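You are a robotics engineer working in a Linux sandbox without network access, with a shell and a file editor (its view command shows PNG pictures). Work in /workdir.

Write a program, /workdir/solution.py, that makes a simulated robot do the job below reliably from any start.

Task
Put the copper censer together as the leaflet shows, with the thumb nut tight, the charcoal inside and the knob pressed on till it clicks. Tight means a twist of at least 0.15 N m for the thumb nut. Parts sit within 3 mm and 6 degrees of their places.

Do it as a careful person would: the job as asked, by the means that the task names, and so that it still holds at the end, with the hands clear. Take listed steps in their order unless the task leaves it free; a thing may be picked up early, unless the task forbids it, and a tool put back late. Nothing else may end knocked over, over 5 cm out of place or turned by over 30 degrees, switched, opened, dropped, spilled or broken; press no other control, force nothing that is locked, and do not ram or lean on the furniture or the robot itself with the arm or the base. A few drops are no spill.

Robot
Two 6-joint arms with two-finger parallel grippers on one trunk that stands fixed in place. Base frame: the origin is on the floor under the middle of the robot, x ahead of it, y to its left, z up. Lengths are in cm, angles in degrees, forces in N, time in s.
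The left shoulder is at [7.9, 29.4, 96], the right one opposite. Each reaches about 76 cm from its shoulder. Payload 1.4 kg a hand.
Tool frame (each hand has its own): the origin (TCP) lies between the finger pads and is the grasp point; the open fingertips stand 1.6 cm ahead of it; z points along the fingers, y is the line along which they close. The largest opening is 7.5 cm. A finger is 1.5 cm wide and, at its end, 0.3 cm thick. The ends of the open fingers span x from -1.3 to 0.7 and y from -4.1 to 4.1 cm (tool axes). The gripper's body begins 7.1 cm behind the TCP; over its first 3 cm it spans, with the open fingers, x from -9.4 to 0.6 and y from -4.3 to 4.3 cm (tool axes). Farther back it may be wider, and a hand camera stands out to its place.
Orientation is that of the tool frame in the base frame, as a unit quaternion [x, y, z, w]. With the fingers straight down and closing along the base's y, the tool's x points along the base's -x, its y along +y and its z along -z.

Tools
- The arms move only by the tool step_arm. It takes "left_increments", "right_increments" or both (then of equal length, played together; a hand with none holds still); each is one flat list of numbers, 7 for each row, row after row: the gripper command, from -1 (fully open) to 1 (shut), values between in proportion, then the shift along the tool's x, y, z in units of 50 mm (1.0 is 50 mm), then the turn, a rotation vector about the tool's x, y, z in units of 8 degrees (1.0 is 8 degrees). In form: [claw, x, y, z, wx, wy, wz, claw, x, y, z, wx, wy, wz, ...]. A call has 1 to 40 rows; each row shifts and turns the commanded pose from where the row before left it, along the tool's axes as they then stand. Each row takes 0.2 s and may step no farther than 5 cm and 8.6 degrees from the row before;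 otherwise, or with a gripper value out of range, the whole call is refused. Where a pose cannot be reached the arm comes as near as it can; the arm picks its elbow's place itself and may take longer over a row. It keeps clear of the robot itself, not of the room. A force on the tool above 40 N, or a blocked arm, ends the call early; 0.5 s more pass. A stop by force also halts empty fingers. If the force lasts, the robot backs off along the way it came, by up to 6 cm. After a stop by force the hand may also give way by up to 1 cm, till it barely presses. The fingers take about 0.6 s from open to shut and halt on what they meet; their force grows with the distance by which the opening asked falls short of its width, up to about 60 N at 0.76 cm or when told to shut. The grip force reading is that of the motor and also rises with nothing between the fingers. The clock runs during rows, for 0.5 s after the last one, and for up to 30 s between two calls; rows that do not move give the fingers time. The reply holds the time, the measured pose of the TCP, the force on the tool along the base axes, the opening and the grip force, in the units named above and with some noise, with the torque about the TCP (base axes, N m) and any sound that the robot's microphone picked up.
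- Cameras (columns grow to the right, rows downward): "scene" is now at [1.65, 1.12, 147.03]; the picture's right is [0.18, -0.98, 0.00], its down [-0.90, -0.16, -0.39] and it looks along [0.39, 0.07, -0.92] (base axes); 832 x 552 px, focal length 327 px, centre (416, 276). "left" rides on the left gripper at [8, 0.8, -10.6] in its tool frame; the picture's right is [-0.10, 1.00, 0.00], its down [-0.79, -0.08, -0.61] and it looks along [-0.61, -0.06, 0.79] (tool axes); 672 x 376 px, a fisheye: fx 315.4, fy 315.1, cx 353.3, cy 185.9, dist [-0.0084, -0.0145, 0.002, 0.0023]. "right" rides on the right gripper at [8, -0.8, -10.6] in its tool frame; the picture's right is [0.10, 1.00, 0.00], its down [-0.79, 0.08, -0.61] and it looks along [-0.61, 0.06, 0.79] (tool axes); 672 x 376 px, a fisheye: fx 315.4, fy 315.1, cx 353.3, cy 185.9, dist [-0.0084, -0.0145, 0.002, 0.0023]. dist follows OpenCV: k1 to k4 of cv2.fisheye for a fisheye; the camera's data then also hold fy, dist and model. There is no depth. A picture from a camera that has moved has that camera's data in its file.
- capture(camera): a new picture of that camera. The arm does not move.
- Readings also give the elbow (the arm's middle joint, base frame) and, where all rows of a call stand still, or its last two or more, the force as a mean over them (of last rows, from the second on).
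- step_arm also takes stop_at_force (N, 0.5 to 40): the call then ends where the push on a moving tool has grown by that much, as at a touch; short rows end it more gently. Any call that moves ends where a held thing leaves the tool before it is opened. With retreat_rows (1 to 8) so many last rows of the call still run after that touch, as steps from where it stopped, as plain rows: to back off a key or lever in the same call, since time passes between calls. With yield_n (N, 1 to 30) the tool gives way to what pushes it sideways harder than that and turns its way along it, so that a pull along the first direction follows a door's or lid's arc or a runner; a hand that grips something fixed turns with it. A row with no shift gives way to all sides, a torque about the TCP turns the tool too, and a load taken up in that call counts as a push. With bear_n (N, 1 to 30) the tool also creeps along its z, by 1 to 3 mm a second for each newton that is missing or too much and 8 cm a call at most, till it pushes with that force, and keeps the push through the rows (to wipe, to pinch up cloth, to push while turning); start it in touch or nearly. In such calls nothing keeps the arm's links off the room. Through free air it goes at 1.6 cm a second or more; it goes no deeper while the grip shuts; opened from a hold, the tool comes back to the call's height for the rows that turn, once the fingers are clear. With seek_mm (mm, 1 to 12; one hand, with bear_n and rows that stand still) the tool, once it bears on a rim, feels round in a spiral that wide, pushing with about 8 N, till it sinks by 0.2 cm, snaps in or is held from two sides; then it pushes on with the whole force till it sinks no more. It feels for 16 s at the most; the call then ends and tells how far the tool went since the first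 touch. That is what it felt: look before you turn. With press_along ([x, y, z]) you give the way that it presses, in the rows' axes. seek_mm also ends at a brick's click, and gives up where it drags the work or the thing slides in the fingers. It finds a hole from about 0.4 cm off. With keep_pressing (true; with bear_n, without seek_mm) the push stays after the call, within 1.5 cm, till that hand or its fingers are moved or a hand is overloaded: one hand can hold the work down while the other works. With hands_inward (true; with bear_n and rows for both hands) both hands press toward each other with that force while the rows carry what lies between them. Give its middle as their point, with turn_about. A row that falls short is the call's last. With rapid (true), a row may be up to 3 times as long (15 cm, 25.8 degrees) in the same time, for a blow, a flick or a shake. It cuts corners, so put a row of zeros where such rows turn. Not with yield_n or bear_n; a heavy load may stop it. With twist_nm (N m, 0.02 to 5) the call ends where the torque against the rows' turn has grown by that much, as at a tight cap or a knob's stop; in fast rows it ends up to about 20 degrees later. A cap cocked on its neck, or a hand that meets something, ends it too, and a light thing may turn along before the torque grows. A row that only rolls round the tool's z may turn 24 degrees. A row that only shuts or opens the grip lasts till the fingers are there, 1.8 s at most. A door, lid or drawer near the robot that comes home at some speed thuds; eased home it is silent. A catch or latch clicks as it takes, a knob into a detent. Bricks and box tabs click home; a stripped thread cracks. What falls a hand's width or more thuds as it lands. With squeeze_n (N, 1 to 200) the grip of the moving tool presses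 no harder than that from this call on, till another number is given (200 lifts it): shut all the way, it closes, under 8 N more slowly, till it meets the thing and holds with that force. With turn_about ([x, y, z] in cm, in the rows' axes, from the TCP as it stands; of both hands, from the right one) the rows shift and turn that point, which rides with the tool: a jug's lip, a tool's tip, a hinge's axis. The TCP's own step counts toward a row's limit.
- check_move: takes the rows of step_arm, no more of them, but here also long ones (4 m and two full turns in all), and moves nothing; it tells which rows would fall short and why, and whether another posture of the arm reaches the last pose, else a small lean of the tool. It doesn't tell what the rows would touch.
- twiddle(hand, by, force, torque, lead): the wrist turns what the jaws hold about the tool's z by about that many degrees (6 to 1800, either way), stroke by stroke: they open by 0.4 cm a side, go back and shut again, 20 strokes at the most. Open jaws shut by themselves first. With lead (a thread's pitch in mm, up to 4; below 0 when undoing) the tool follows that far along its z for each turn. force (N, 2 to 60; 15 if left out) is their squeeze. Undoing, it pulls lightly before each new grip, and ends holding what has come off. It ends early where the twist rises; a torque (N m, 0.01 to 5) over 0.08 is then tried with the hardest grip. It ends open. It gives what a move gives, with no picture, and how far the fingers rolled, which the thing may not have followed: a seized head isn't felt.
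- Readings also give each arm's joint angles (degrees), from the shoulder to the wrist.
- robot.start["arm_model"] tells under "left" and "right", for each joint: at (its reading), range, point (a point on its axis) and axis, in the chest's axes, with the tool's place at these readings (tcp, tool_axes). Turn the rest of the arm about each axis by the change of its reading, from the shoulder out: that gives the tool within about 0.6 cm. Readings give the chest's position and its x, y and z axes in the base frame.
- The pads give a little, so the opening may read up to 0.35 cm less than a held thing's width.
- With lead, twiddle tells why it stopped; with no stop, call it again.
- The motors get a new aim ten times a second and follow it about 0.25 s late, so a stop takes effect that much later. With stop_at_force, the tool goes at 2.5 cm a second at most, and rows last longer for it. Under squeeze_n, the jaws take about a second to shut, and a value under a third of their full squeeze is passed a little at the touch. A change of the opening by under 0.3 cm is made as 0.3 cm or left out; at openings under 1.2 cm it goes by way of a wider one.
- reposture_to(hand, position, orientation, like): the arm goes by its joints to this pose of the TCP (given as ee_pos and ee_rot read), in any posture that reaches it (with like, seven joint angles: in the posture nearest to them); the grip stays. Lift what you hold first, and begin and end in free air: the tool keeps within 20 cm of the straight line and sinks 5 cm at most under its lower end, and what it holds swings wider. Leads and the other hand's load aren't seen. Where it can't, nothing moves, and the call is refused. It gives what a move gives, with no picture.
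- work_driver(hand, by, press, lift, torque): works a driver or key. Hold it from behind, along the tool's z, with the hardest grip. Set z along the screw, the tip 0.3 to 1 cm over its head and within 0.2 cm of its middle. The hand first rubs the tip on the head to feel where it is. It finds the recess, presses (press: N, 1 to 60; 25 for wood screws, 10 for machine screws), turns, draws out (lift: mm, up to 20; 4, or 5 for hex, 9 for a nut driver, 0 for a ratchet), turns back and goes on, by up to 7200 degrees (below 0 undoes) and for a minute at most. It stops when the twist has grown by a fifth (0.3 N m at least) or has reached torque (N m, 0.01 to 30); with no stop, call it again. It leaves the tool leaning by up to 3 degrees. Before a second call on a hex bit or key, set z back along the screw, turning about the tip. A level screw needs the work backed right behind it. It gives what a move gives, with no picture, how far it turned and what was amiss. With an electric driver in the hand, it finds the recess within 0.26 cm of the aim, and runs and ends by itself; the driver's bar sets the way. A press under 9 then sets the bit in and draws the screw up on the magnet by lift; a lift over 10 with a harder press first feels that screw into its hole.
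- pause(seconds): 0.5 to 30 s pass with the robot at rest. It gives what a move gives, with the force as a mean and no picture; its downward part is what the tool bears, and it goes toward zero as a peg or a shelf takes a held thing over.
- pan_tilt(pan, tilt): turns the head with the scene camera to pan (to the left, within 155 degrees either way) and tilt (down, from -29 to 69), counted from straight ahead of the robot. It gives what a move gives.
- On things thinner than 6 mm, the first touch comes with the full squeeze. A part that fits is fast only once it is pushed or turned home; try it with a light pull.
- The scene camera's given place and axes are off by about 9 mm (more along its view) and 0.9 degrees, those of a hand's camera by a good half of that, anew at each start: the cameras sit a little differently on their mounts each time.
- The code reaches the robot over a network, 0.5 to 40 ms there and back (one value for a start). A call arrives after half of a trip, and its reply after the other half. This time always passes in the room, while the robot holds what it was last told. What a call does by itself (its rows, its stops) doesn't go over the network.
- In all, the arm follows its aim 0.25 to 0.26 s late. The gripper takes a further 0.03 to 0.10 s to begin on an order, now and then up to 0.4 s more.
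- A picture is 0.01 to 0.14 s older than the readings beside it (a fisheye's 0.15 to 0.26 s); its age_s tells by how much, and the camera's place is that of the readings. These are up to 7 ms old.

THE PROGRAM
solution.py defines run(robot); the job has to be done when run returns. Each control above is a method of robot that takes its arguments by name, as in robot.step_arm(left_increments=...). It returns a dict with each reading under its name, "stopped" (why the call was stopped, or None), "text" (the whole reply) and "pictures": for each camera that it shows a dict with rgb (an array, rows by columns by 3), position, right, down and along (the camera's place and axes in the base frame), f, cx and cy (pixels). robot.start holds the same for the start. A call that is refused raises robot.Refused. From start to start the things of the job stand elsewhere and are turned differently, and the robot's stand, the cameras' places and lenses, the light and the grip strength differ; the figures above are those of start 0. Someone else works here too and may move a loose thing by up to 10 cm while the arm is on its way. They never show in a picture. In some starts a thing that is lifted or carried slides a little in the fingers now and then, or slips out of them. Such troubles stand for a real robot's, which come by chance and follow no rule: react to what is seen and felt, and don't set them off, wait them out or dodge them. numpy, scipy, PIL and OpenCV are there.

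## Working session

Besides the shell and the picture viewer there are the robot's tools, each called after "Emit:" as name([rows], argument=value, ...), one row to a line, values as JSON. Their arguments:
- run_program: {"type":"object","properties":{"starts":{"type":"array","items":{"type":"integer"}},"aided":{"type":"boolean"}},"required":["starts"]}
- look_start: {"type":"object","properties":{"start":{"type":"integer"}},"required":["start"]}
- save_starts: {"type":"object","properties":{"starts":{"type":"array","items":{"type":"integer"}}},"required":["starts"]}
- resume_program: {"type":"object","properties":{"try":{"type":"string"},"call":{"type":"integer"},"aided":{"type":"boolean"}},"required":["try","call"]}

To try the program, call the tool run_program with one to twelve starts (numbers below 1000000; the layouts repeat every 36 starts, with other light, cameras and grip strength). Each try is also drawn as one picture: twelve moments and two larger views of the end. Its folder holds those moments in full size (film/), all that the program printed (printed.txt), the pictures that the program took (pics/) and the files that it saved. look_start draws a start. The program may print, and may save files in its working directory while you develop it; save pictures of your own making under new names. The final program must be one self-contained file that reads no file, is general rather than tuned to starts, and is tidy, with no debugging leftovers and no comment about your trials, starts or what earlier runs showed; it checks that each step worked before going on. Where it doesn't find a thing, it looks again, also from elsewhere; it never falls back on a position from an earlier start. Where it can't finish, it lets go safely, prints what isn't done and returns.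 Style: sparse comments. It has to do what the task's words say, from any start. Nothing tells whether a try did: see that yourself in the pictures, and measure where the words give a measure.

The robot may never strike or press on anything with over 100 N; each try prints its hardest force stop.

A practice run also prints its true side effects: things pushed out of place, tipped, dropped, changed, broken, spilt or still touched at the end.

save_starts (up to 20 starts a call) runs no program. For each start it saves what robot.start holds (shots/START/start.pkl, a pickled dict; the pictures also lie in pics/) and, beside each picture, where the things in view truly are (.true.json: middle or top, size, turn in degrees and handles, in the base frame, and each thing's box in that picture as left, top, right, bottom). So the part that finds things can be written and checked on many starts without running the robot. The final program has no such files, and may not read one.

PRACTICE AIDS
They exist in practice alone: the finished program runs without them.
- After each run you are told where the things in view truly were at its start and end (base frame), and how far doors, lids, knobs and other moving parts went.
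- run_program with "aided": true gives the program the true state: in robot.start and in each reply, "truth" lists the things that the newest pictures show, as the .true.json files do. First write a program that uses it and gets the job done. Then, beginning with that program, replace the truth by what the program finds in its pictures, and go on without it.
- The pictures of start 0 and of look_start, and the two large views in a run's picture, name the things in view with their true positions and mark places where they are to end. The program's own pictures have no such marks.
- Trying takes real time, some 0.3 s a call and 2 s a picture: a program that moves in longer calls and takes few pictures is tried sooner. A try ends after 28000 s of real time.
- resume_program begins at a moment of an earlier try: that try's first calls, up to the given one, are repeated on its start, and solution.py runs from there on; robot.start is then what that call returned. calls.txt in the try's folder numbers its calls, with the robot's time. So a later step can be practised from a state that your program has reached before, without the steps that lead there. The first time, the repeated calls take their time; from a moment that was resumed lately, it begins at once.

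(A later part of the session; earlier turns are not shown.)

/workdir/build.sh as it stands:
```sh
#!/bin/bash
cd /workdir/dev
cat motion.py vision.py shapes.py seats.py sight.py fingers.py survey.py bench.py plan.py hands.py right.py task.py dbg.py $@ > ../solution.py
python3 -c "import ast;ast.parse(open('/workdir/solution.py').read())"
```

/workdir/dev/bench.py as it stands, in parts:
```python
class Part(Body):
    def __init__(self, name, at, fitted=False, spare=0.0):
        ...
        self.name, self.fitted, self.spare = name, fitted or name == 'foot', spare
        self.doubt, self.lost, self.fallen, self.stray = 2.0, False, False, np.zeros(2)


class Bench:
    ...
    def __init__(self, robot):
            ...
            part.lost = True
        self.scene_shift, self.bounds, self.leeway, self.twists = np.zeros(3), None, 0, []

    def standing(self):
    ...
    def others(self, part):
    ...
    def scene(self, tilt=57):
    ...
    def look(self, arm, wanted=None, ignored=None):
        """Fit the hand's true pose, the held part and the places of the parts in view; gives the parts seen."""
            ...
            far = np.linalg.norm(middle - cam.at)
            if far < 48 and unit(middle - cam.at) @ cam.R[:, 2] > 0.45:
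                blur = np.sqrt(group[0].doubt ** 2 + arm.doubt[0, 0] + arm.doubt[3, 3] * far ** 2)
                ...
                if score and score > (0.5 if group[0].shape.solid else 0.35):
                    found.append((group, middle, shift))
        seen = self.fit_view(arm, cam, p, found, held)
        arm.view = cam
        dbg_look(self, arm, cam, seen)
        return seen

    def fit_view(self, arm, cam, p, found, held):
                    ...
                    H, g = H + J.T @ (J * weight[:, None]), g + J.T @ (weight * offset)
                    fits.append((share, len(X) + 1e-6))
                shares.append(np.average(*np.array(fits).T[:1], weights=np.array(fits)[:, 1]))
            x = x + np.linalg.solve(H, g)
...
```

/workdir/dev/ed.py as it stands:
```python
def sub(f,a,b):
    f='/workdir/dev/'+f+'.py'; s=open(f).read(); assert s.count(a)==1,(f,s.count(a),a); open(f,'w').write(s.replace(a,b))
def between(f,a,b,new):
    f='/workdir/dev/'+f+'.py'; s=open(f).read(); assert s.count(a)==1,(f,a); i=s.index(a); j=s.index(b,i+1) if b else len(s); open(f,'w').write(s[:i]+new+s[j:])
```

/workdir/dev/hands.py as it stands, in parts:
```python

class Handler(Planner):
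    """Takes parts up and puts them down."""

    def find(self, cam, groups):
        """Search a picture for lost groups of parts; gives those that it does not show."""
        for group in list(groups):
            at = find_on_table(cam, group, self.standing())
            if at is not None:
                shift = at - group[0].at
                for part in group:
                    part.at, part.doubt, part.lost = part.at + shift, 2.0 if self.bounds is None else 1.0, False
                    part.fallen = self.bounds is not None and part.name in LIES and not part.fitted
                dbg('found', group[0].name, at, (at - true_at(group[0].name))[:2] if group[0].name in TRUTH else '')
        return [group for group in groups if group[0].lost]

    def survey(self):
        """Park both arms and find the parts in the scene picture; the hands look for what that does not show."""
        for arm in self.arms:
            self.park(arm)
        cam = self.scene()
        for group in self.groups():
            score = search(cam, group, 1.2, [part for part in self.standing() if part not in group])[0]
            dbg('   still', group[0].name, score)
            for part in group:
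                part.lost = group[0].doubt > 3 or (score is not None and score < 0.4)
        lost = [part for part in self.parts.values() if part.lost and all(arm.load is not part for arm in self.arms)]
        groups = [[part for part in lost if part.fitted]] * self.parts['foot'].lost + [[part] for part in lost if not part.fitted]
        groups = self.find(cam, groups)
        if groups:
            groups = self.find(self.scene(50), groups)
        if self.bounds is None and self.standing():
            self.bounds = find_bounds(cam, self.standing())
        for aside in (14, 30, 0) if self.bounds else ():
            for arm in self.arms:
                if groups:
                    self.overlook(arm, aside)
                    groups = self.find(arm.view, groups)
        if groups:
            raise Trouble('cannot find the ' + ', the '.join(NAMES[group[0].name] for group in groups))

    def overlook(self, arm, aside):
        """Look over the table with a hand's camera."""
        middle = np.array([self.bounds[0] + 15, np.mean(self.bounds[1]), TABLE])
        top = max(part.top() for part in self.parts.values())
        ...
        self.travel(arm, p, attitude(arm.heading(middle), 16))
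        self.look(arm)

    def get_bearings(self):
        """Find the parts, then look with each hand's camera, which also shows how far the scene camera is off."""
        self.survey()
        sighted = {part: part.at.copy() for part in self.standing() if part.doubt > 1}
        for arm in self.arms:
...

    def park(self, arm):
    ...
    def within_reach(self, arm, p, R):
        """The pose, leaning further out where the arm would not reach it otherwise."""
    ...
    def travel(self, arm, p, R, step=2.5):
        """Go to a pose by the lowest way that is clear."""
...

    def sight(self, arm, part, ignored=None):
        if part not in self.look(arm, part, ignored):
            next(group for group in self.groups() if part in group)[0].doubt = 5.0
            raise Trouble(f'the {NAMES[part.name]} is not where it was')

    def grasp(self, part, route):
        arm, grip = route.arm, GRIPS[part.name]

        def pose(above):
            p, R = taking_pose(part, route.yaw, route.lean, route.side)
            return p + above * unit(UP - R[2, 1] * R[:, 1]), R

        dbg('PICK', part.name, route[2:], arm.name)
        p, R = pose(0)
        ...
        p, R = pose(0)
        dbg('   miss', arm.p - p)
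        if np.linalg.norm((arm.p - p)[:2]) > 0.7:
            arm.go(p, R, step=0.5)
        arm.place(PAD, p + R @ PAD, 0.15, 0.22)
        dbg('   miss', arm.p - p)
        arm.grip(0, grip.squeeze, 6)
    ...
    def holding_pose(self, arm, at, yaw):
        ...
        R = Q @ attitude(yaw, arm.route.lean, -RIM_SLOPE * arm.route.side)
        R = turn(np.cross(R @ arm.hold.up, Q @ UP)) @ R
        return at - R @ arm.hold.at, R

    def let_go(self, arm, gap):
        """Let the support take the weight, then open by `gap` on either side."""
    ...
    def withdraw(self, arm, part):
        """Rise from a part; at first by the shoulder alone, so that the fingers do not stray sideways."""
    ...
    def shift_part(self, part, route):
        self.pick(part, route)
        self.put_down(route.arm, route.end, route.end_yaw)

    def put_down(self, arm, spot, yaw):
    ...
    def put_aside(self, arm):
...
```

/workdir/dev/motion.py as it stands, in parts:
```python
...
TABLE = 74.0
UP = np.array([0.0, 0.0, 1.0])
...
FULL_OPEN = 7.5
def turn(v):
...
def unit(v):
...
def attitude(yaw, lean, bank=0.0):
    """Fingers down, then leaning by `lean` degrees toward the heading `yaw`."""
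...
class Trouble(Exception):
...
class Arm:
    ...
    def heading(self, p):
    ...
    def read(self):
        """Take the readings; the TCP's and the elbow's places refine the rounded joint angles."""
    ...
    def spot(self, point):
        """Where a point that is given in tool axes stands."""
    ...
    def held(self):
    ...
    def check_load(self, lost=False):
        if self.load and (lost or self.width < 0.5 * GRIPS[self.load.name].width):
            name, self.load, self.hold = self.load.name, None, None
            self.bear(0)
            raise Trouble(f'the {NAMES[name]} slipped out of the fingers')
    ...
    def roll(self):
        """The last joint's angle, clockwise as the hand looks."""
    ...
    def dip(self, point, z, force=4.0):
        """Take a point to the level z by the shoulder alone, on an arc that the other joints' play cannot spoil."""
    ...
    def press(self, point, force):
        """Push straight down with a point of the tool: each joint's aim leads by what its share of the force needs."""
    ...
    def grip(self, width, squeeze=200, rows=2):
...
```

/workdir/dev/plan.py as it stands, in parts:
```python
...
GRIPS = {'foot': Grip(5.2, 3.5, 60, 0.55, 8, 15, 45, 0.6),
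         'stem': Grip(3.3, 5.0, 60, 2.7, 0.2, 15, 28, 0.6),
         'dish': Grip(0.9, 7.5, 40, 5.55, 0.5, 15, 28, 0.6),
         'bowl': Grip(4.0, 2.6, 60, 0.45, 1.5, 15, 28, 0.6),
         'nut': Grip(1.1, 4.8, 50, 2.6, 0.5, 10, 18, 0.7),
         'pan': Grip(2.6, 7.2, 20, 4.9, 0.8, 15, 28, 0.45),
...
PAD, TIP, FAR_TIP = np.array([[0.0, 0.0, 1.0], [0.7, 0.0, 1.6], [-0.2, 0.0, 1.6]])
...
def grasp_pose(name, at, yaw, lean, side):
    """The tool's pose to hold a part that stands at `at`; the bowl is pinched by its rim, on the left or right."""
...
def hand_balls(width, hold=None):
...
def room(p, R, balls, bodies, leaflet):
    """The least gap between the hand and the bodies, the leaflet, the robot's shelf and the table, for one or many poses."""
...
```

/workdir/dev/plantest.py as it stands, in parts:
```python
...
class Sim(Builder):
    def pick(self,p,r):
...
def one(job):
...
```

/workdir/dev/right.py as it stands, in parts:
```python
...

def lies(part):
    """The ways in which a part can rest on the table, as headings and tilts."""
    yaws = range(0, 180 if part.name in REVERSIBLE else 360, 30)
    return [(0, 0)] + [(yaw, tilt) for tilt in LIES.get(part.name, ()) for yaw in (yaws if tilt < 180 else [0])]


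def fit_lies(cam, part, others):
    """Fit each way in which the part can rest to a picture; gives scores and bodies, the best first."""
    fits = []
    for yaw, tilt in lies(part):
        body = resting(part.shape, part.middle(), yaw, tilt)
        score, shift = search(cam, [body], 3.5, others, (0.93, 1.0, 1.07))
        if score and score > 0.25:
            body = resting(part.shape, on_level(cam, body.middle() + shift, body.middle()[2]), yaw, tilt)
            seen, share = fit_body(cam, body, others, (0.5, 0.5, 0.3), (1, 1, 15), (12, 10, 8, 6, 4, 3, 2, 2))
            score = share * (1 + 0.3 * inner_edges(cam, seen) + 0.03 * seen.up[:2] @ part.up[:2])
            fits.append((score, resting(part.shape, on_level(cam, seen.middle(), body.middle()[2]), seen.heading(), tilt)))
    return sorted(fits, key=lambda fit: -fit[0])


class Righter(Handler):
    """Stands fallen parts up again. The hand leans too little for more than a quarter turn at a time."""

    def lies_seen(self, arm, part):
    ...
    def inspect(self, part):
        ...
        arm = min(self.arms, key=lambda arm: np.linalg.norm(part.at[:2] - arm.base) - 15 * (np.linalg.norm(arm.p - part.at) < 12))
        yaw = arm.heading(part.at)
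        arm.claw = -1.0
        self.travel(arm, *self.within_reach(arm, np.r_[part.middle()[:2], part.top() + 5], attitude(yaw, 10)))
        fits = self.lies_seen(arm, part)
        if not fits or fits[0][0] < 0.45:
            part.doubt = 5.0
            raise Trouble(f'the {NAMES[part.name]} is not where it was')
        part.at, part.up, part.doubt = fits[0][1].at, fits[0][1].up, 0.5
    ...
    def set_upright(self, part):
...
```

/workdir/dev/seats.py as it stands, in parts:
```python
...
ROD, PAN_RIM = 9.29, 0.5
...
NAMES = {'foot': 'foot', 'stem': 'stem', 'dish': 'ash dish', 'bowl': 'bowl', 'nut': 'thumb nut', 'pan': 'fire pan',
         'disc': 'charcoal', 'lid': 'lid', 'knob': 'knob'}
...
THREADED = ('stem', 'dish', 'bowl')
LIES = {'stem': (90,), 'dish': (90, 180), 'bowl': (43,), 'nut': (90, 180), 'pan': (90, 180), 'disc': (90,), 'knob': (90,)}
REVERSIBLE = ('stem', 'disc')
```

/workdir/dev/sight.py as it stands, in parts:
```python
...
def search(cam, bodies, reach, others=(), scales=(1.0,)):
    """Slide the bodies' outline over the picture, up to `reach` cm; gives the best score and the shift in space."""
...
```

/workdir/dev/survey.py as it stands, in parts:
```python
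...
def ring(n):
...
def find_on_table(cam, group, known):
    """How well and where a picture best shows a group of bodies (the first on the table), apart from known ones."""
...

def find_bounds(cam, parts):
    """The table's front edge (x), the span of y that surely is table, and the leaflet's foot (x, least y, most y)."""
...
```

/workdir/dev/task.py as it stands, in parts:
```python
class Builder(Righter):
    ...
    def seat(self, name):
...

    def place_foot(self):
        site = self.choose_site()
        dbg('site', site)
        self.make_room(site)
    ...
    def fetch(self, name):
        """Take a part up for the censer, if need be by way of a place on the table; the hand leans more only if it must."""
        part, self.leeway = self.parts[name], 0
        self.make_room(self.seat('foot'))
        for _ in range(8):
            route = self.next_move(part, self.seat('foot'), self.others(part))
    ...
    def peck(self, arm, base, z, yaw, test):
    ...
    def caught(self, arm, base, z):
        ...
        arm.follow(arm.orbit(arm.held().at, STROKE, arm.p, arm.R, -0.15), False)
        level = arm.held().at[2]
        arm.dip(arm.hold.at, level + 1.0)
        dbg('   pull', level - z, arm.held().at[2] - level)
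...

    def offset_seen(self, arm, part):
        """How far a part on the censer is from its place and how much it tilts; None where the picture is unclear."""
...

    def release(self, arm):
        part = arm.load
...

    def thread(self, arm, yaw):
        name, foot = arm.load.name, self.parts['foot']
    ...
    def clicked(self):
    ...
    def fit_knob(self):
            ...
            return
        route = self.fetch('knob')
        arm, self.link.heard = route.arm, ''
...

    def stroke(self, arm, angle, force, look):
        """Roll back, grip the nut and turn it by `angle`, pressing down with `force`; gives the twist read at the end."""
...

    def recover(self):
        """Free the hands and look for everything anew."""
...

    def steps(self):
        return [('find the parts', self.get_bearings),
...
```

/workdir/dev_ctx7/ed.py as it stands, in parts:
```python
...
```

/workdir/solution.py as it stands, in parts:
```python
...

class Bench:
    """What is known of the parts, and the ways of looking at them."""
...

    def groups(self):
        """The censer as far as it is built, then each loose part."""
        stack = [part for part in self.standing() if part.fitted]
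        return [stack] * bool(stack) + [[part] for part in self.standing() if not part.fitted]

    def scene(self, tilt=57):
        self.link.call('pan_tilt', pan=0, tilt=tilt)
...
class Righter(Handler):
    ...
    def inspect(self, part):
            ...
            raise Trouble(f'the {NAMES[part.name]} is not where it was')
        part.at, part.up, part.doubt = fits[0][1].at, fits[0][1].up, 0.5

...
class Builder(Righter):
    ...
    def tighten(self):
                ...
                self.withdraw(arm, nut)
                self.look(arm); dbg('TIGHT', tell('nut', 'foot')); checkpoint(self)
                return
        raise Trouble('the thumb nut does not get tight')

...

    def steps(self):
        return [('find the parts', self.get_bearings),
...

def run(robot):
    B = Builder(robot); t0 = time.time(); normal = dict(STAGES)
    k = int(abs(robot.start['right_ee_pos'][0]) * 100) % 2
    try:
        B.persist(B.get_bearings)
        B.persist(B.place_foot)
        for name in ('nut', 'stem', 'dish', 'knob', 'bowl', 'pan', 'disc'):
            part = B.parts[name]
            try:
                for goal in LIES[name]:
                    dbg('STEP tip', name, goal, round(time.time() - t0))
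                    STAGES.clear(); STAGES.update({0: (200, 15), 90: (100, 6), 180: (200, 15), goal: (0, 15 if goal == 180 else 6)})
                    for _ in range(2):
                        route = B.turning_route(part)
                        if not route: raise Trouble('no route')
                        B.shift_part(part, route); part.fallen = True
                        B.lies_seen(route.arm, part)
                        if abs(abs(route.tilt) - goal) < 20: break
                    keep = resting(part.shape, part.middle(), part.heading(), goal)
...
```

```bash
cd /workdir; cat > /tmp/e.py <<'E'
exec(open('/workdir/dev/ed.py').read())
# lies() moves to survey.py
between('right','def lies(part):','def fit_lies','')
sub('survey','def find_bounds(cam, parts):','''def lies(part):
    """The ways in which a part can rest on the table, as headings and tilts."""
    yaws = range(0, 180 if part.name in REVERSIBLE else 360, 30)
    return [(0, 0)] + [(yaw, tilt) for tilt in LIES.get(part.name, ()) for yaw in (yaws if tilt < 180 else [0])]


def in_view(cam, body, others):
    """The share of a body that the picture should show."""
    X = np.vstack([body.middle(), body.middle() + ring(8) * (body.shape.radius + 0.5)])
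    uv, far = cam.project(X), np.linalg.norm(X - cam.at, axis=1)
    free = cam.sees(uv, 10) & (sample(cam.hidden, uv[None])[0] < 0.5)
    for other in others:
        free &= other.hit(cam.at, unit(X - cam.at))[0] > far
    return free.mean()


def within(body, other):
    """Tell whether a body would stand inside a larger one."""
    radii = body.shape.radius, other.shape.radius
    return radii[0] < radii[1] and np.linalg.norm(body.middle() - other.middle()) < 0.4 * radii[1] + radii[0] * 1.3


def find_bounds(cam, parts):''')
sub('bench','''        self.doubt, self.lost, self.fallen, self.stray = 2.0, False, False, np.zeros(2)
''','''        self.doubt, self.stray, self.route = 2.0, np.zeros(2), None
        self.lost = self.missed = self.fallen = False
''')
sub('bench',"self.scene_shift, self.bounds, self.leeway, self.twists = np.zeros(3), None, 0, []","self.scene_shift, self.bounds, self.leeway, self.retries, self.twists = np.zeros(3), None, 0, 0, []")
sub('bench',"            if far < 48 and unit(middle - cam.at) @ cam.R[:, 2] > 0.45:","            if far < 48 and unit(middle - cam.at) @ cam.R[:, 2] > 0.45 and not group[0].missed:")
sub('bench','''                    found.append((group, middle, shift))
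''','''                    found.append((group, middle, shift))
                elif score is not None and score < 0.2 and not group[0].fitted:
                    group[0].missed = in_view(cam, group[0], others) > 0.3 + far / 150
                    if group[0].missed: dbg('! MISSED', group[0].name)
''')
sub('bench','''                    fits.append((share, len(X) + 1e-6))
''','''                    clash = not part.fitted and any(within(bodies[part], bodies[other]) for other in self.others(part))
                    fits.append((share * (not clash), len(X) + 1e-6))
''')
between('hands','    def find(self, cam, groups):','    def overlook','''    def find(self, cam, groups):
        """Search a picture for lost groups of parts; gives those that it does not show."""
        for group in groups:
            base = group[0]
            fallen = self.bounds is not None and base.name in LIES
            ways = [[resting(base.shape, base.at, *lie)] for lie in lies(base)] if fallen else [group]
            score, at, way = max(((*find_on_table(cam, way, self.standing()), way) for way in ways), key=lambda f: f[0])
            if at is not None:
                shift = at - way[0].at
                for part, body in zip(group, way):
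                    part.at, part.up, part.doubt = body.at + shift, body.up, 2.0 if self.bounds is None else 1.0
                    part.lost, part.missed, part.fallen = False, False, fallen
                dbg('found', base.name, round(score, 2), at, round(base.tilt()), (base.middle() - TRUTH[base.name]['centre'])[:2] if base.name in TRUTH else '')
        return [group for group in groups if group[0].lost]

    def survey(self):
        """Park both arms and find the parts in the scene picture; the hands look for what that does not show.

        Gives the parts that are not to be found."""
        for arm in self.arms:
            self.park(arm)
        cam = self.scene()
        for group in self.groups():
            score = search(cam, group, 1.2, [part for part in self.standing() if part not in group])[0]
            dbg('   still', group[0].name, score)
            for part in group:
                part.lost = group[0].missed or (score is not None and score < 0.4)
        lost = [part for part in self.parts.values() if part.lost and all(arm.load is not part for arm in self.arms)]
        groups = [[part for part in lost if part.fitted]] * self.parts['foot'].lost + [[part] for part in lost if not part.fitted]
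        groups = self.find(cam, groups)
        if groups:
            groups = self.find(self.scene(50), groups)
        if self.bounds is None and self.standing():
            self.bounds = find_bounds(cam, self.standing())
        for aside in (14, 30, 0) if self.bounds else ():
            for arm in self.arms:
                if groups and not arm.load:
                    self.overlook(arm, aside)
                    groups = self.find(arm.view, groups)
        return [group[0] for group in groups]

''')
sub('hands','''        self.survey()
        sighted =''','''        require(self.survey())
        sighted =''')
sub('hands','''class Handler(Planner):''','''def require(missing):
    if missing:
        raise Trouble('cannot find the ' + ', the '.join(NAMES[part.name] for part in missing))


class Handler(Planner):''')
between('hands','    def sight(self, arm, part, ignored=None):','    def grasp','''    def sight(self, arm, part, ignored=None):
        if part not in self.look(arm, part, ignored):
            next(group for group in self.groups() if part in group)[0].missed = True
            raise Trouble(f'the {NAMES[part.name]} is not where it was')
        if not part.fitted:
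            self.check_table()

    def check_table(self):
        for part in self.standing():
            if part.missed:
                raise Trouble(f'the {NAMES[part.name]} is not where it was')

''')
sub('hands','''        dbg('   miss', arm.p - p)
        arm.grip(0, grip.squeeze, 6)
''','''        dbg('   miss', arm.p - p)
        if np.linalg.norm(arm.spot(PAD) - p - R @ PAD) > 0.75:
            raise Trouble(f'the fingers do not get round the {NAMES[part.name]}')
        arm.grip(0, grip.squeeze, 6)
''')
sub('hands','''                break
        self.look(arm)

    def holding_pose''','''                break
        meant = arm.hold.middle()
        self.look(arm)
        if np.linalg.norm(arm.hold.middle() - meant) > 1.1:
            raise Trouble(f'the {NAMES[part.name]} is badly held')

    def holding_pose''')
sub('hands','''        R = turn(np.cross(R @ arm.hold.up, Q @ UP)) @ R
''','''        askew = np.cross(R @ arm.hold.up, Q @ UP)
        R = turn(askew / max(np.linalg.norm(askew) / 0.06, 1) if arm.route.tilt else askew) @ R
''')
sub('motion','''            name, self.load, self.hold = self.load.name, None, None
''','''            self.load.at = self.held().at
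            name, self.load, self.hold = self.load.name, None, None
''')
between('right','        yaw = arm.heading(part.at)\n','        fits = self.lies_seen','''        twists = np.roll([0, 25, -25], self.retries // 2)
        poses = [self.within_reach(arm, np.r_[part.middle()[:2], part.top() + above], attitude(arm.heading(part.at) + twist, 16))
                 for above in (5, 8, 12, 18) for twist in twists]
        clear = [pose for pose in poses if room(*pose, hand_balls(FULL_OPEN), self.standing(), self.bounds[2]) > 1.5]
        arm.claw = -1.0
        self.travel(arm, *(clear or poses[::-1])[0])
''')
sub('right','            part.doubt = 5.0\n','            part.missed = True\n')
sub('task','''        part, self.leeway = self.parts[name], 0
''','''        part, self.leeway = self.parts[name], 0
        self.check_table()
''')
sub('task','''                self.pick(part, route)
                return route
''','''                part.route = route
                self.pick(part, route)
                return
''')
sub('task','''    def place_foot(self):
''','''    def place_foot(self):
        self.check_table()
''')
between('task','    def release(self, arm):','    def thread','''    def leave(self, part):
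        """Count a part as being on the censer; the nut is at the top of its thread."""
        part.at, part.up = self.seat(part.name), UP
        part.fitted, part.lost, part.missed = True, False, False
        if part.name == 'nut':
            part.at[2] = TABLE + ROD - 0.22

    def release(self, arm):
        part = arm.load
        self.leave(part)
        self.let_go(arm, GRIPS[part.name].release)
        self.withdraw(arm, part)

    def resume(self, part):
        """Fetch a part; or, if it is on the censer already, bring the empty hand back over it."""
        if not part.fitted:
            self.fetch(part.name)
            return part.route
        route, arm = part.route, part.route.arm
        arm.claw, arm.route = 1 - 2 * GRIPS[part.name].opening / FULL_OPEN, route
        p, R = grasp_pose(part.name, part.at, route.end_yaw, route.lean, route.side)
        self.travel(arm, np.r_[p[:2], max(other.top() for other in self.groups()[0]) + 3.5], R)
        return route

    def fit(self, name, insert):
        """Fetch a part, put it on and let go; it is gripped anew for as long as it does not sit right."""
        part = self.parts[name]
        route, meant = self.resume(part), np.zeros(3)
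        for attempt in range(5):
            if route.arm.load:
                insert(route.arm, route.end_yaw)
                meant = route.arm.held().at - self.seat(name)
                self.release(route.arm)
            if self.sits(route.arm, part, 0.015 * attempt):
                checkpoint(self)
                return
            part.stray = np.clip(0.6 * (part.at - self.seat(name) - meant)[:2], -0.2, 0.2)
            self.pick(part, route._replace(yaw=route.end_yaw))
        raise Trouble(f'the {NAMES[name]} does not sit right')

''')
between('task','        route = self.fetch(\'knob\')','    def stroke','''        route, self.link.heard = self.resume(knob), ''
        arm = route.arm
        if arm.load:
            self.peck(arm, lid, lid.top(), route.end_yaw, self.sunk)
        for _ in range(4):
            if not arm.load:
                self.sits(arm, knob)
                self.grasp(knob, route._replace(yaw=route.end_yaw))
            self.press_home(arm)
            self.release(arm)
            if self.clicked():
                self.look(arm); dbg('KNOB', tell('knob', 'lid'))
                return
        raise Trouble('the knob does not click')

    def start_nut(self):
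        nut = self.parts['nut']
        if not nut.fitted:
            self.fetch('nut')
            self.peck(nut.route.arm, self.parts['foot'], TABLE + ROD, nut.route.end_yaw, self.caught)
            self.let_go(nut.route.arm, GRIPS['nut'].release)
            self.leave(nut)

''')
between('task','        level = arm.held().at[2]\n','    def offset_seen','''        return self.held_back(arm)

    def held_back(self, arm):
        level = arm.held().at[2]
        arm.dip(arm.hold.at, level + 1.0)
        dbg('   pull', level - TABLE - ROD, arm.held().at[2] - level)
        return arm.held().at[2] < level + 0.55

''')
between('task','    def recover(self):','    def steps','''    def engaged(self, arm):
        """Tell whether the held part is on the rod or has clicked, so that it must not be carried off."""
        name, (*aside, above) = arm.load.name, arm.held().at - self.seat('foot')
        if np.hypot(*aside) > 1:
            return False
        if name == 'nut':
            return above < ROD + 0.3 and self.held_back(arm)
        return self.clicked() if name == 'knob' else name in THREADED and above < ROD - 0.5

    def free_hands(self):
        for arm in self.arms:
            if not arm.load:
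                arm.press(PAD, 0)
                arm.grip(np.clip(arm.width + 1.2, 2.5, FULL_OPEN), rows=4)
            elif self.engaged(arm):
                self.release(arm)

    def recover(self):
        """Free the hands, look for everything anew and stand up what has fallen."""
        self.free_hands()
        missing = self.survey()
        for arm in self.arms:
            if arm.load:
                arm.load.fallen = arm.load.name in LIES
                self.put_aside(arm)
        for part in missing:
            if part.route and np.linalg.norm((part.at - self.seat('foot'))[:2]) < 4 and not self.parts['foot'].lost:
                self.leave(part)
        require([part for part in missing if part.lost])
        for part in self.standing():
            if part.fallen:
                self.set_upright(part)

    def persist(self, step, *arguments):
        for self.retries in range(ATTEMPTS):
            try:
                if self.retries:
                    self.recover()
                return step(*arguments)
            except Trouble as trouble:
                dbg('RETRY', trouble)
                if self.retries == ATTEMPTS - 1:
                    raise

''')
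sub('seats',"REVERSIBLE = ('stem', 'disc')\n","REVERSIBLE = ('stem', 'disc')\nATTEMPTS = 10\n")
E
python3 /tmp/e.py && grep -n 'doubt > \|doubt = 5' dev/{bench,hands,right,task,plan}.py; ./build.sh x3.py; timeout 560 python3 dev/plantest.py 2 | cut -c1-200
```

```text
dev/hands.py:63:        sighted = {part: part.at.copy() for part in self.standing() if part.doubt > 1}
0.2 [42.  8.] d42 knob:l10> foot:l15> stem:l15 dish:l15 bowl:l15 nut:l18/-12 pan:r23 disc:l15 (moved to [ 47. -13.]) lid:r27 knob:l10 19s
1.2 [42.  2.] d46 foot:l15> stem:l15 dish:l15 bowl:l15 nut:r10 pan:r15 (moved to [ 58. -16.]) disc:r19 lid:r27 knob:l18 9s
2.2 [40. -3.] d44 foot:r15> stem:l15 (moved to [41. 28.]) dish:l15 bowl:l15 nut:l10 pan:r15 disc:r15 lid:r15 knob:l10/12> knob:l14 36s
3.2 [ 36. -11.] d36 stem:l15 dish:l15 bowl:r15 nut:l10> nut:r10 pan:r15/60 disc:r15 lid:r15/-25 (moved to [52. 15.]) knob:l20 4s
4.2 [41.  3.] d44 disc:r15> foot:l23> stem:l15 (moved to [50.  8.]) dish:r27/25 bowl:l15 nut:r14 pan:l15 disc:r15 lid:r15 knob:l14 14s
5.2 [40. -5.] d42 nut:l10> foot:r19> stem:l15 dish:l15 bowl:l15 nut:l10 pan:r15 disc:r15 (moved to [ 44. -26.]) lid:r15 knob:r10/-12 19s
6.2 [ 43. -11.] d42 foot:r15> (moved to [50. 22.]) stem:l27 dish:l27 bowl:l28 nut:r18 pan:r19/60 disc:r15 lid:r15 knob:r10 8s
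7.2 [ 50. -32.] d44 foot:r15> disc:r15/-25> (moved to [51.  5.]) stem:r27 dish:l23> dish:r15/40 bowl:r49>! bowl:r27! nut:l14> nut:r14 pan:r43/25> pan:r15 disc:r15 lid:r15 knob:l18> knob:r14 39s
8.2 [38. -3.] d42 pan:l15> foot:r19> stem:l15 (moved to [32. 13.]) dish:r15 bowl:l15 nut:r10 pan:l15 disc:r15/-25 lid:r15 knob:r10 8s
9.2 [49. 10.] d48 stem:l15 (moved to [42. -1.]) dish:l15 bowl:l15 nut:l10 pan:l19 disc:l15 lid:r15> lid:l15 knob:l18 19s
10.2 [ 46. -15.] d43 stem:r15 dish:l15> dish:r15 bowl:l23> bowl:r27 nut:r10 (moved to [ 59. -24.]) pan:r15 disc:r15 lid:r35/-12> lid:r15 knob:r14 19s
11.2 [43. -6.] d44 knob:r10> foot:l15> pan:r15> stem:r15 dish:l15 bowl:l19 nut:r10 pan:r15 disc:r15/-25 (moved to [ 60. -26.]) lid:r19 knob:r10 17s
12.2 [39.  4.] d42 foot:l23> stem:l15 dish:l15 bowl:l23 nut:l10 (moved to [38. -9.]) pan:l15 disc:r15 lid:r15 knob:l10 11s
13.2 [39.  9.] d39 foot:l15> stem:l15/-12 dish:l15/-25 bowl:l15 nut:l10 pan:r19 disc:l35/-40> disc:l15 (moved to [ 54. -21.]) lid:r23 knob:l14 36s
14.2 [41.  1.] d46 dish:l15> foot:l15> stem:l15 dish:l15/-25 bowl:l15 nut:r14 pan:r35/25> pan:l15 (moved to [42. -8.]) disc:r39/12> disc:l15 lid:r15 knob:r18 26s
15.2 [39. -2.] d43 foot:l19> (moved to [63. 36.]) stem:l27 dish:l15 bowl:l15 nut:l18 pan:r15 disc:r15 lid:r28 knob:l10 4s
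16.2 [43. -7.] d44 pan:r15> foot:r31> stem:r15 dish:l19 bowl:l23 nut:r10/-25 pan:r15 disc:r15 lid:r27 (moved to [63. 23.]) knob:l26> knob:r14 13s
17.2 [44.  2.] d47 foot:r15> dish:l15> stem:l15 dish:r15 bowl:l15/-12 (moved to [33. -6.]) nut:l10 pan:r15 disc:r15 lid:r19 knob:l14 9s
18.2 [42.  5.] d44 dish:r15> foot:l15> stem:l15 dish:r15 bowl:l15 nut:r10> nut:l14 pan:r15 (moved to [ 36. -12.]) disc:l15 lid:r19 knob:l10 15s
19.2 [38.  1.] d44 foot:r15> stem:r15 dish:l15 bowl:l15 nut:l18/-25 pan:r15 (moved to [ 41. -33.]) disc:r15 lid:r15 knob:l10 18s
20.2 [41.  3.] d44 bowl:l15> foot:l15> stem:r15 dish:l15 bowl:l15 nut:r10 pan:r15 disc:r15/-25 lid:r15 (moved to [47. 25.]) knob:l10 14s
21.2 [42. -7.] d43 foot:r15> stem:l19 dish:l15 bowl:l19 nut:r18/-12 pan:r15 disc:r15 (moved to [ 50. -25.]) lid:r15 knob:l22> knob:r10 7s
22.2 [ 45. -11.] d43 foot:r15> stem:r23 dish:l28 bowl:r15 nut:r10 pan:r15/12 disc:r15/-40 lid:r15 (moved to [46. 10.]) knob:l10> knob:r10 18s
23.2 [42.  4.] d44 foot:l15> stem:l15 (moved to [44. 19.]) dish:l15 bowl:l15 nut:l10 pan:r15 disc:r15/-25 lid:r19 knob:l10 8s
24.2 [47.  5.] d47 foot:l15> stem:r23 dish:l15 bowl:l19 (moved to [53. -5.]) nut:r18> nut:l14 pan:r23 disc:r35> disc:l19 lid:r27 knob:l14 14s
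25.2 [33. -4.] d37 foot:l15> stem:l15/-40 dish:r15 bowl:l15 nut:l10 pan:r19/60 disc:r19 lid:l15 (moved to [38. 22.]) knob:l14 12s
26.2 [46. -3.] d48 knob:r10> foot:r15> stem:r15 dish:l19 bowl:l27 nut:r34> nut:r10 (moved to [ 48. -18.]) pan:r15 disc:r15 lid:r23 knob:r18 15s
27.2 [46. 36.] d41 foot:l19> stem:l15 dish:l15 bowl:l15 nut:l10 pan:l15 (moved to [37. -3.]) disc:l15 lid:r27> lid:l15 knob:l10 11s
28.2 [46.  3.] d48 stem:l15 dish:l15/-12 bowl:l19 nut:l10 (moved to [56.  7.]) pan:l51/-60>!! pan:l15!! disc:r19 lid:r23 knob:l34> knob:l18 30s
29.2 [45. -2.] d48 foot:r15> stem:l43/-12> stem:r15 dish:l15 bowl:l19 nut:r10 pan:r23 (moved to [ 45. -20.]) disc:r22/-60 lid:r15 knob:r18 19s
30.2 [44.  9.] d43 foot:r19> stem:r23 dish:l15 bowl:l23 nut:l10 pan:r23 disc:r22 (moved to [ 47. -25.]) lid:r27 knob:l14/12 26s
31.2 [50. 17.] d46 foot:l15> stem:l15 dish:l15/-60 bowl:l27 nut:l18 (moved to [ 48. -22.]) pan:r15> pan:l15 disc:r15> disc:l15 lid:r43> lid:l19 knob:l38/25> knob:l10 15s
32.2 [40. -2.] d44 foot:r15> stem:l15 dish:l15 bowl:l19 nut:r10 pan:r15 disc:r15 (moved to [ 57. -34.]) lid:r15 knob:l18 5s
33.2 [46. -6.] d47 lid:r15> foot:l19> stem:l35> stem:r15 dish:l23 bowl:l27 nut:l26> nut:r14 pan:r15 disc:r35/40> disc:r15 lid:r15 (moved to [53. 29.]) knob:l10> knob:r18 40s
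34.2 [ 45. -10.] d44 (moved to [60. 16.]) stem:l27 dish:l27 bowl:l31> bowl:l27 nut:r18 pan:r15 disc:r15 lid:r15 knob:l46/-25> knob:r10 21s
35.2 [37.  4.] d40 foot:l15> stem:l15/12 dish:l15 bowl:l15 nut:l10 pan:r15 (moved to [ 40. -17.]) disc:r15/25 lid:r15 knob:l10 5s
```

```bash
cd /workdir; cat > /tmp/e.py <<'E'
exec(open('/workdir/dev/ed.py').read())
sub('hands','''        groups = [[part for part in lost if part.fitted]] * self.parts['foot'].lost + [[part] for part in lost if not part.fitted]
        groups = self.find(cam, groups)
''','''        groups = self.find(cam, grouped(lost))
''')
between('bench','    def groups(self):','    def scene','''    def groups(self):
        return grouped(self.standing())

''')
sub('bench','class Bench:','''def grouped(parts):
    """The censer as far as it is built, then each loose part."""
    stack = [part for part in parts if part.fitted]
    return [stack] * bool(stack) + [[part] for part in parts if not part.fitted]


class Bench:''')
sub('right',"part.at, part.up, part.doubt = fits[0][1].at, fits[0][1].up, 0.5","part.at, part.up, part.doubt, part.missed = fits[0][1].at, fits[0][1].up, 0.5, False")
between('task','        missing = self.survey()\n','        for part in self.standing():\n            if part.fallen','''        missing = self.survey()
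        for part in missing:
            if part.route and np.linalg.norm((part.at - self.seat('foot'))[:2]) < 4 and not self.parts['foot'].lost:
                self.leave(part)
        require([part for part in missing if part.lost])
        for arm in self.arms:
            if arm.load:
                arm.load.fallen = arm.load.name in LIES
                self.put_aside(arm)
''')
sub('task','''    def steps(self):''','''    def set_down(self, arm):
        """Put the held part on a free place; failing that, lower it where it is till it rests, and open."""
        try:
            self.put_aside(arm)
        except Trouble:
            if arm.load:
                arm.dip(PAD, TABLE)
                self.let_go(arm, 0.6)

    def stand_back(self, finished):
        """End with empty hands, clear of everything."""
        moves = [] if finished else [(self.free_hands,)]
        moves += [(self.set_down, arm) for arm in self.arms if arm.load] + [(self.park, arm) for arm in self.arms]
        for move, *arguments in moves:
            try:
                move(*arguments)
            except Trouble as trouble:
                print(f'While standing back: {trouble}.')

    def steps(self):''')
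sub('task','''        try:
            self.put_aside(arm)
        except Trouble:''','''        try:
            if arm.load:
                self.put_aside(arm)
        except Trouble:''')
sub('task',"[(self.set_down, arm) for arm in self.arms if arm.load]","[(self.set_down, arm) for arm in self.arms]")
sub('task',"                self.look(arm); dbg('KNOB', tell('knob', 'lid'))\n","                dbg('KNOB', tell('knob', 'lid'))\n")
sub('task',"                self.look(arm); dbg('TIGHT', tell('nut', 'foot')); checkpoint(self)\n","                dbg('TIGHT', tell('nut', 'foot'))\n                checkpoint(self)\n")
sub('bench',"                    if group[0].missed: dbg('! MISSED', group[0].name)\n","                    dbg('! MISSED' if group[0].missed else '   search hidden', group[0].name)\n")
open('/workdir/dev/main.py','w').write('''

def run(robot):
    builder = Builder(robot)
    left = builder.steps()
    try:
        while left:
            dbg('STEP', left[0][0], round(time.process_time()))
            builder.persist(*left[0][1:])
            left.pop(0)
    except Trouble as trouble:
        dbg('TROUBLE', trouble)
        print(f'Stopped: {trouble}.')
    builder.stand_back(finished=not left)
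    print('Not done: ' + '; '.join(step[0] for step in left) + '.' if left else 'The censer is put together.')
    dbg('DONE', round(time.process_time()))
    savelog()
''')
open('/workdir/final.py','w').write('''import re, ast
order = 'head motion vision shapes seats sight fingers survey bench plan hands right task main'.split()
import os
s = ''.join(open(f'/workdir/dev/{n}.py').read() for n in order if os.path.exists(f'/workdir/dev/{n}.py'))
s = ''.join(l for l in s.splitlines(True) if not re.match(r'\\s*(dbg|dbg_look|checkpoint|savelog)\\(', l))
ast.parse(s); assert not re.search(r'dbg|TRUTH|tell\\(|checkpoint', s)
open('/workdir/solution.py', 'w').write(s); print(len(s.splitlines()), 'lines; longest', max(map(len, s.splitlines())))
''')
E
python3 /tmp/e.py; python3 final.py; cat > dev/x3.py <<'E'

_run = run
def run(robot):
    try: _run(robot)
    finally: savelog()
E
./build.sh main.py x3.py
```

```text
2003 lines; longest 131
```

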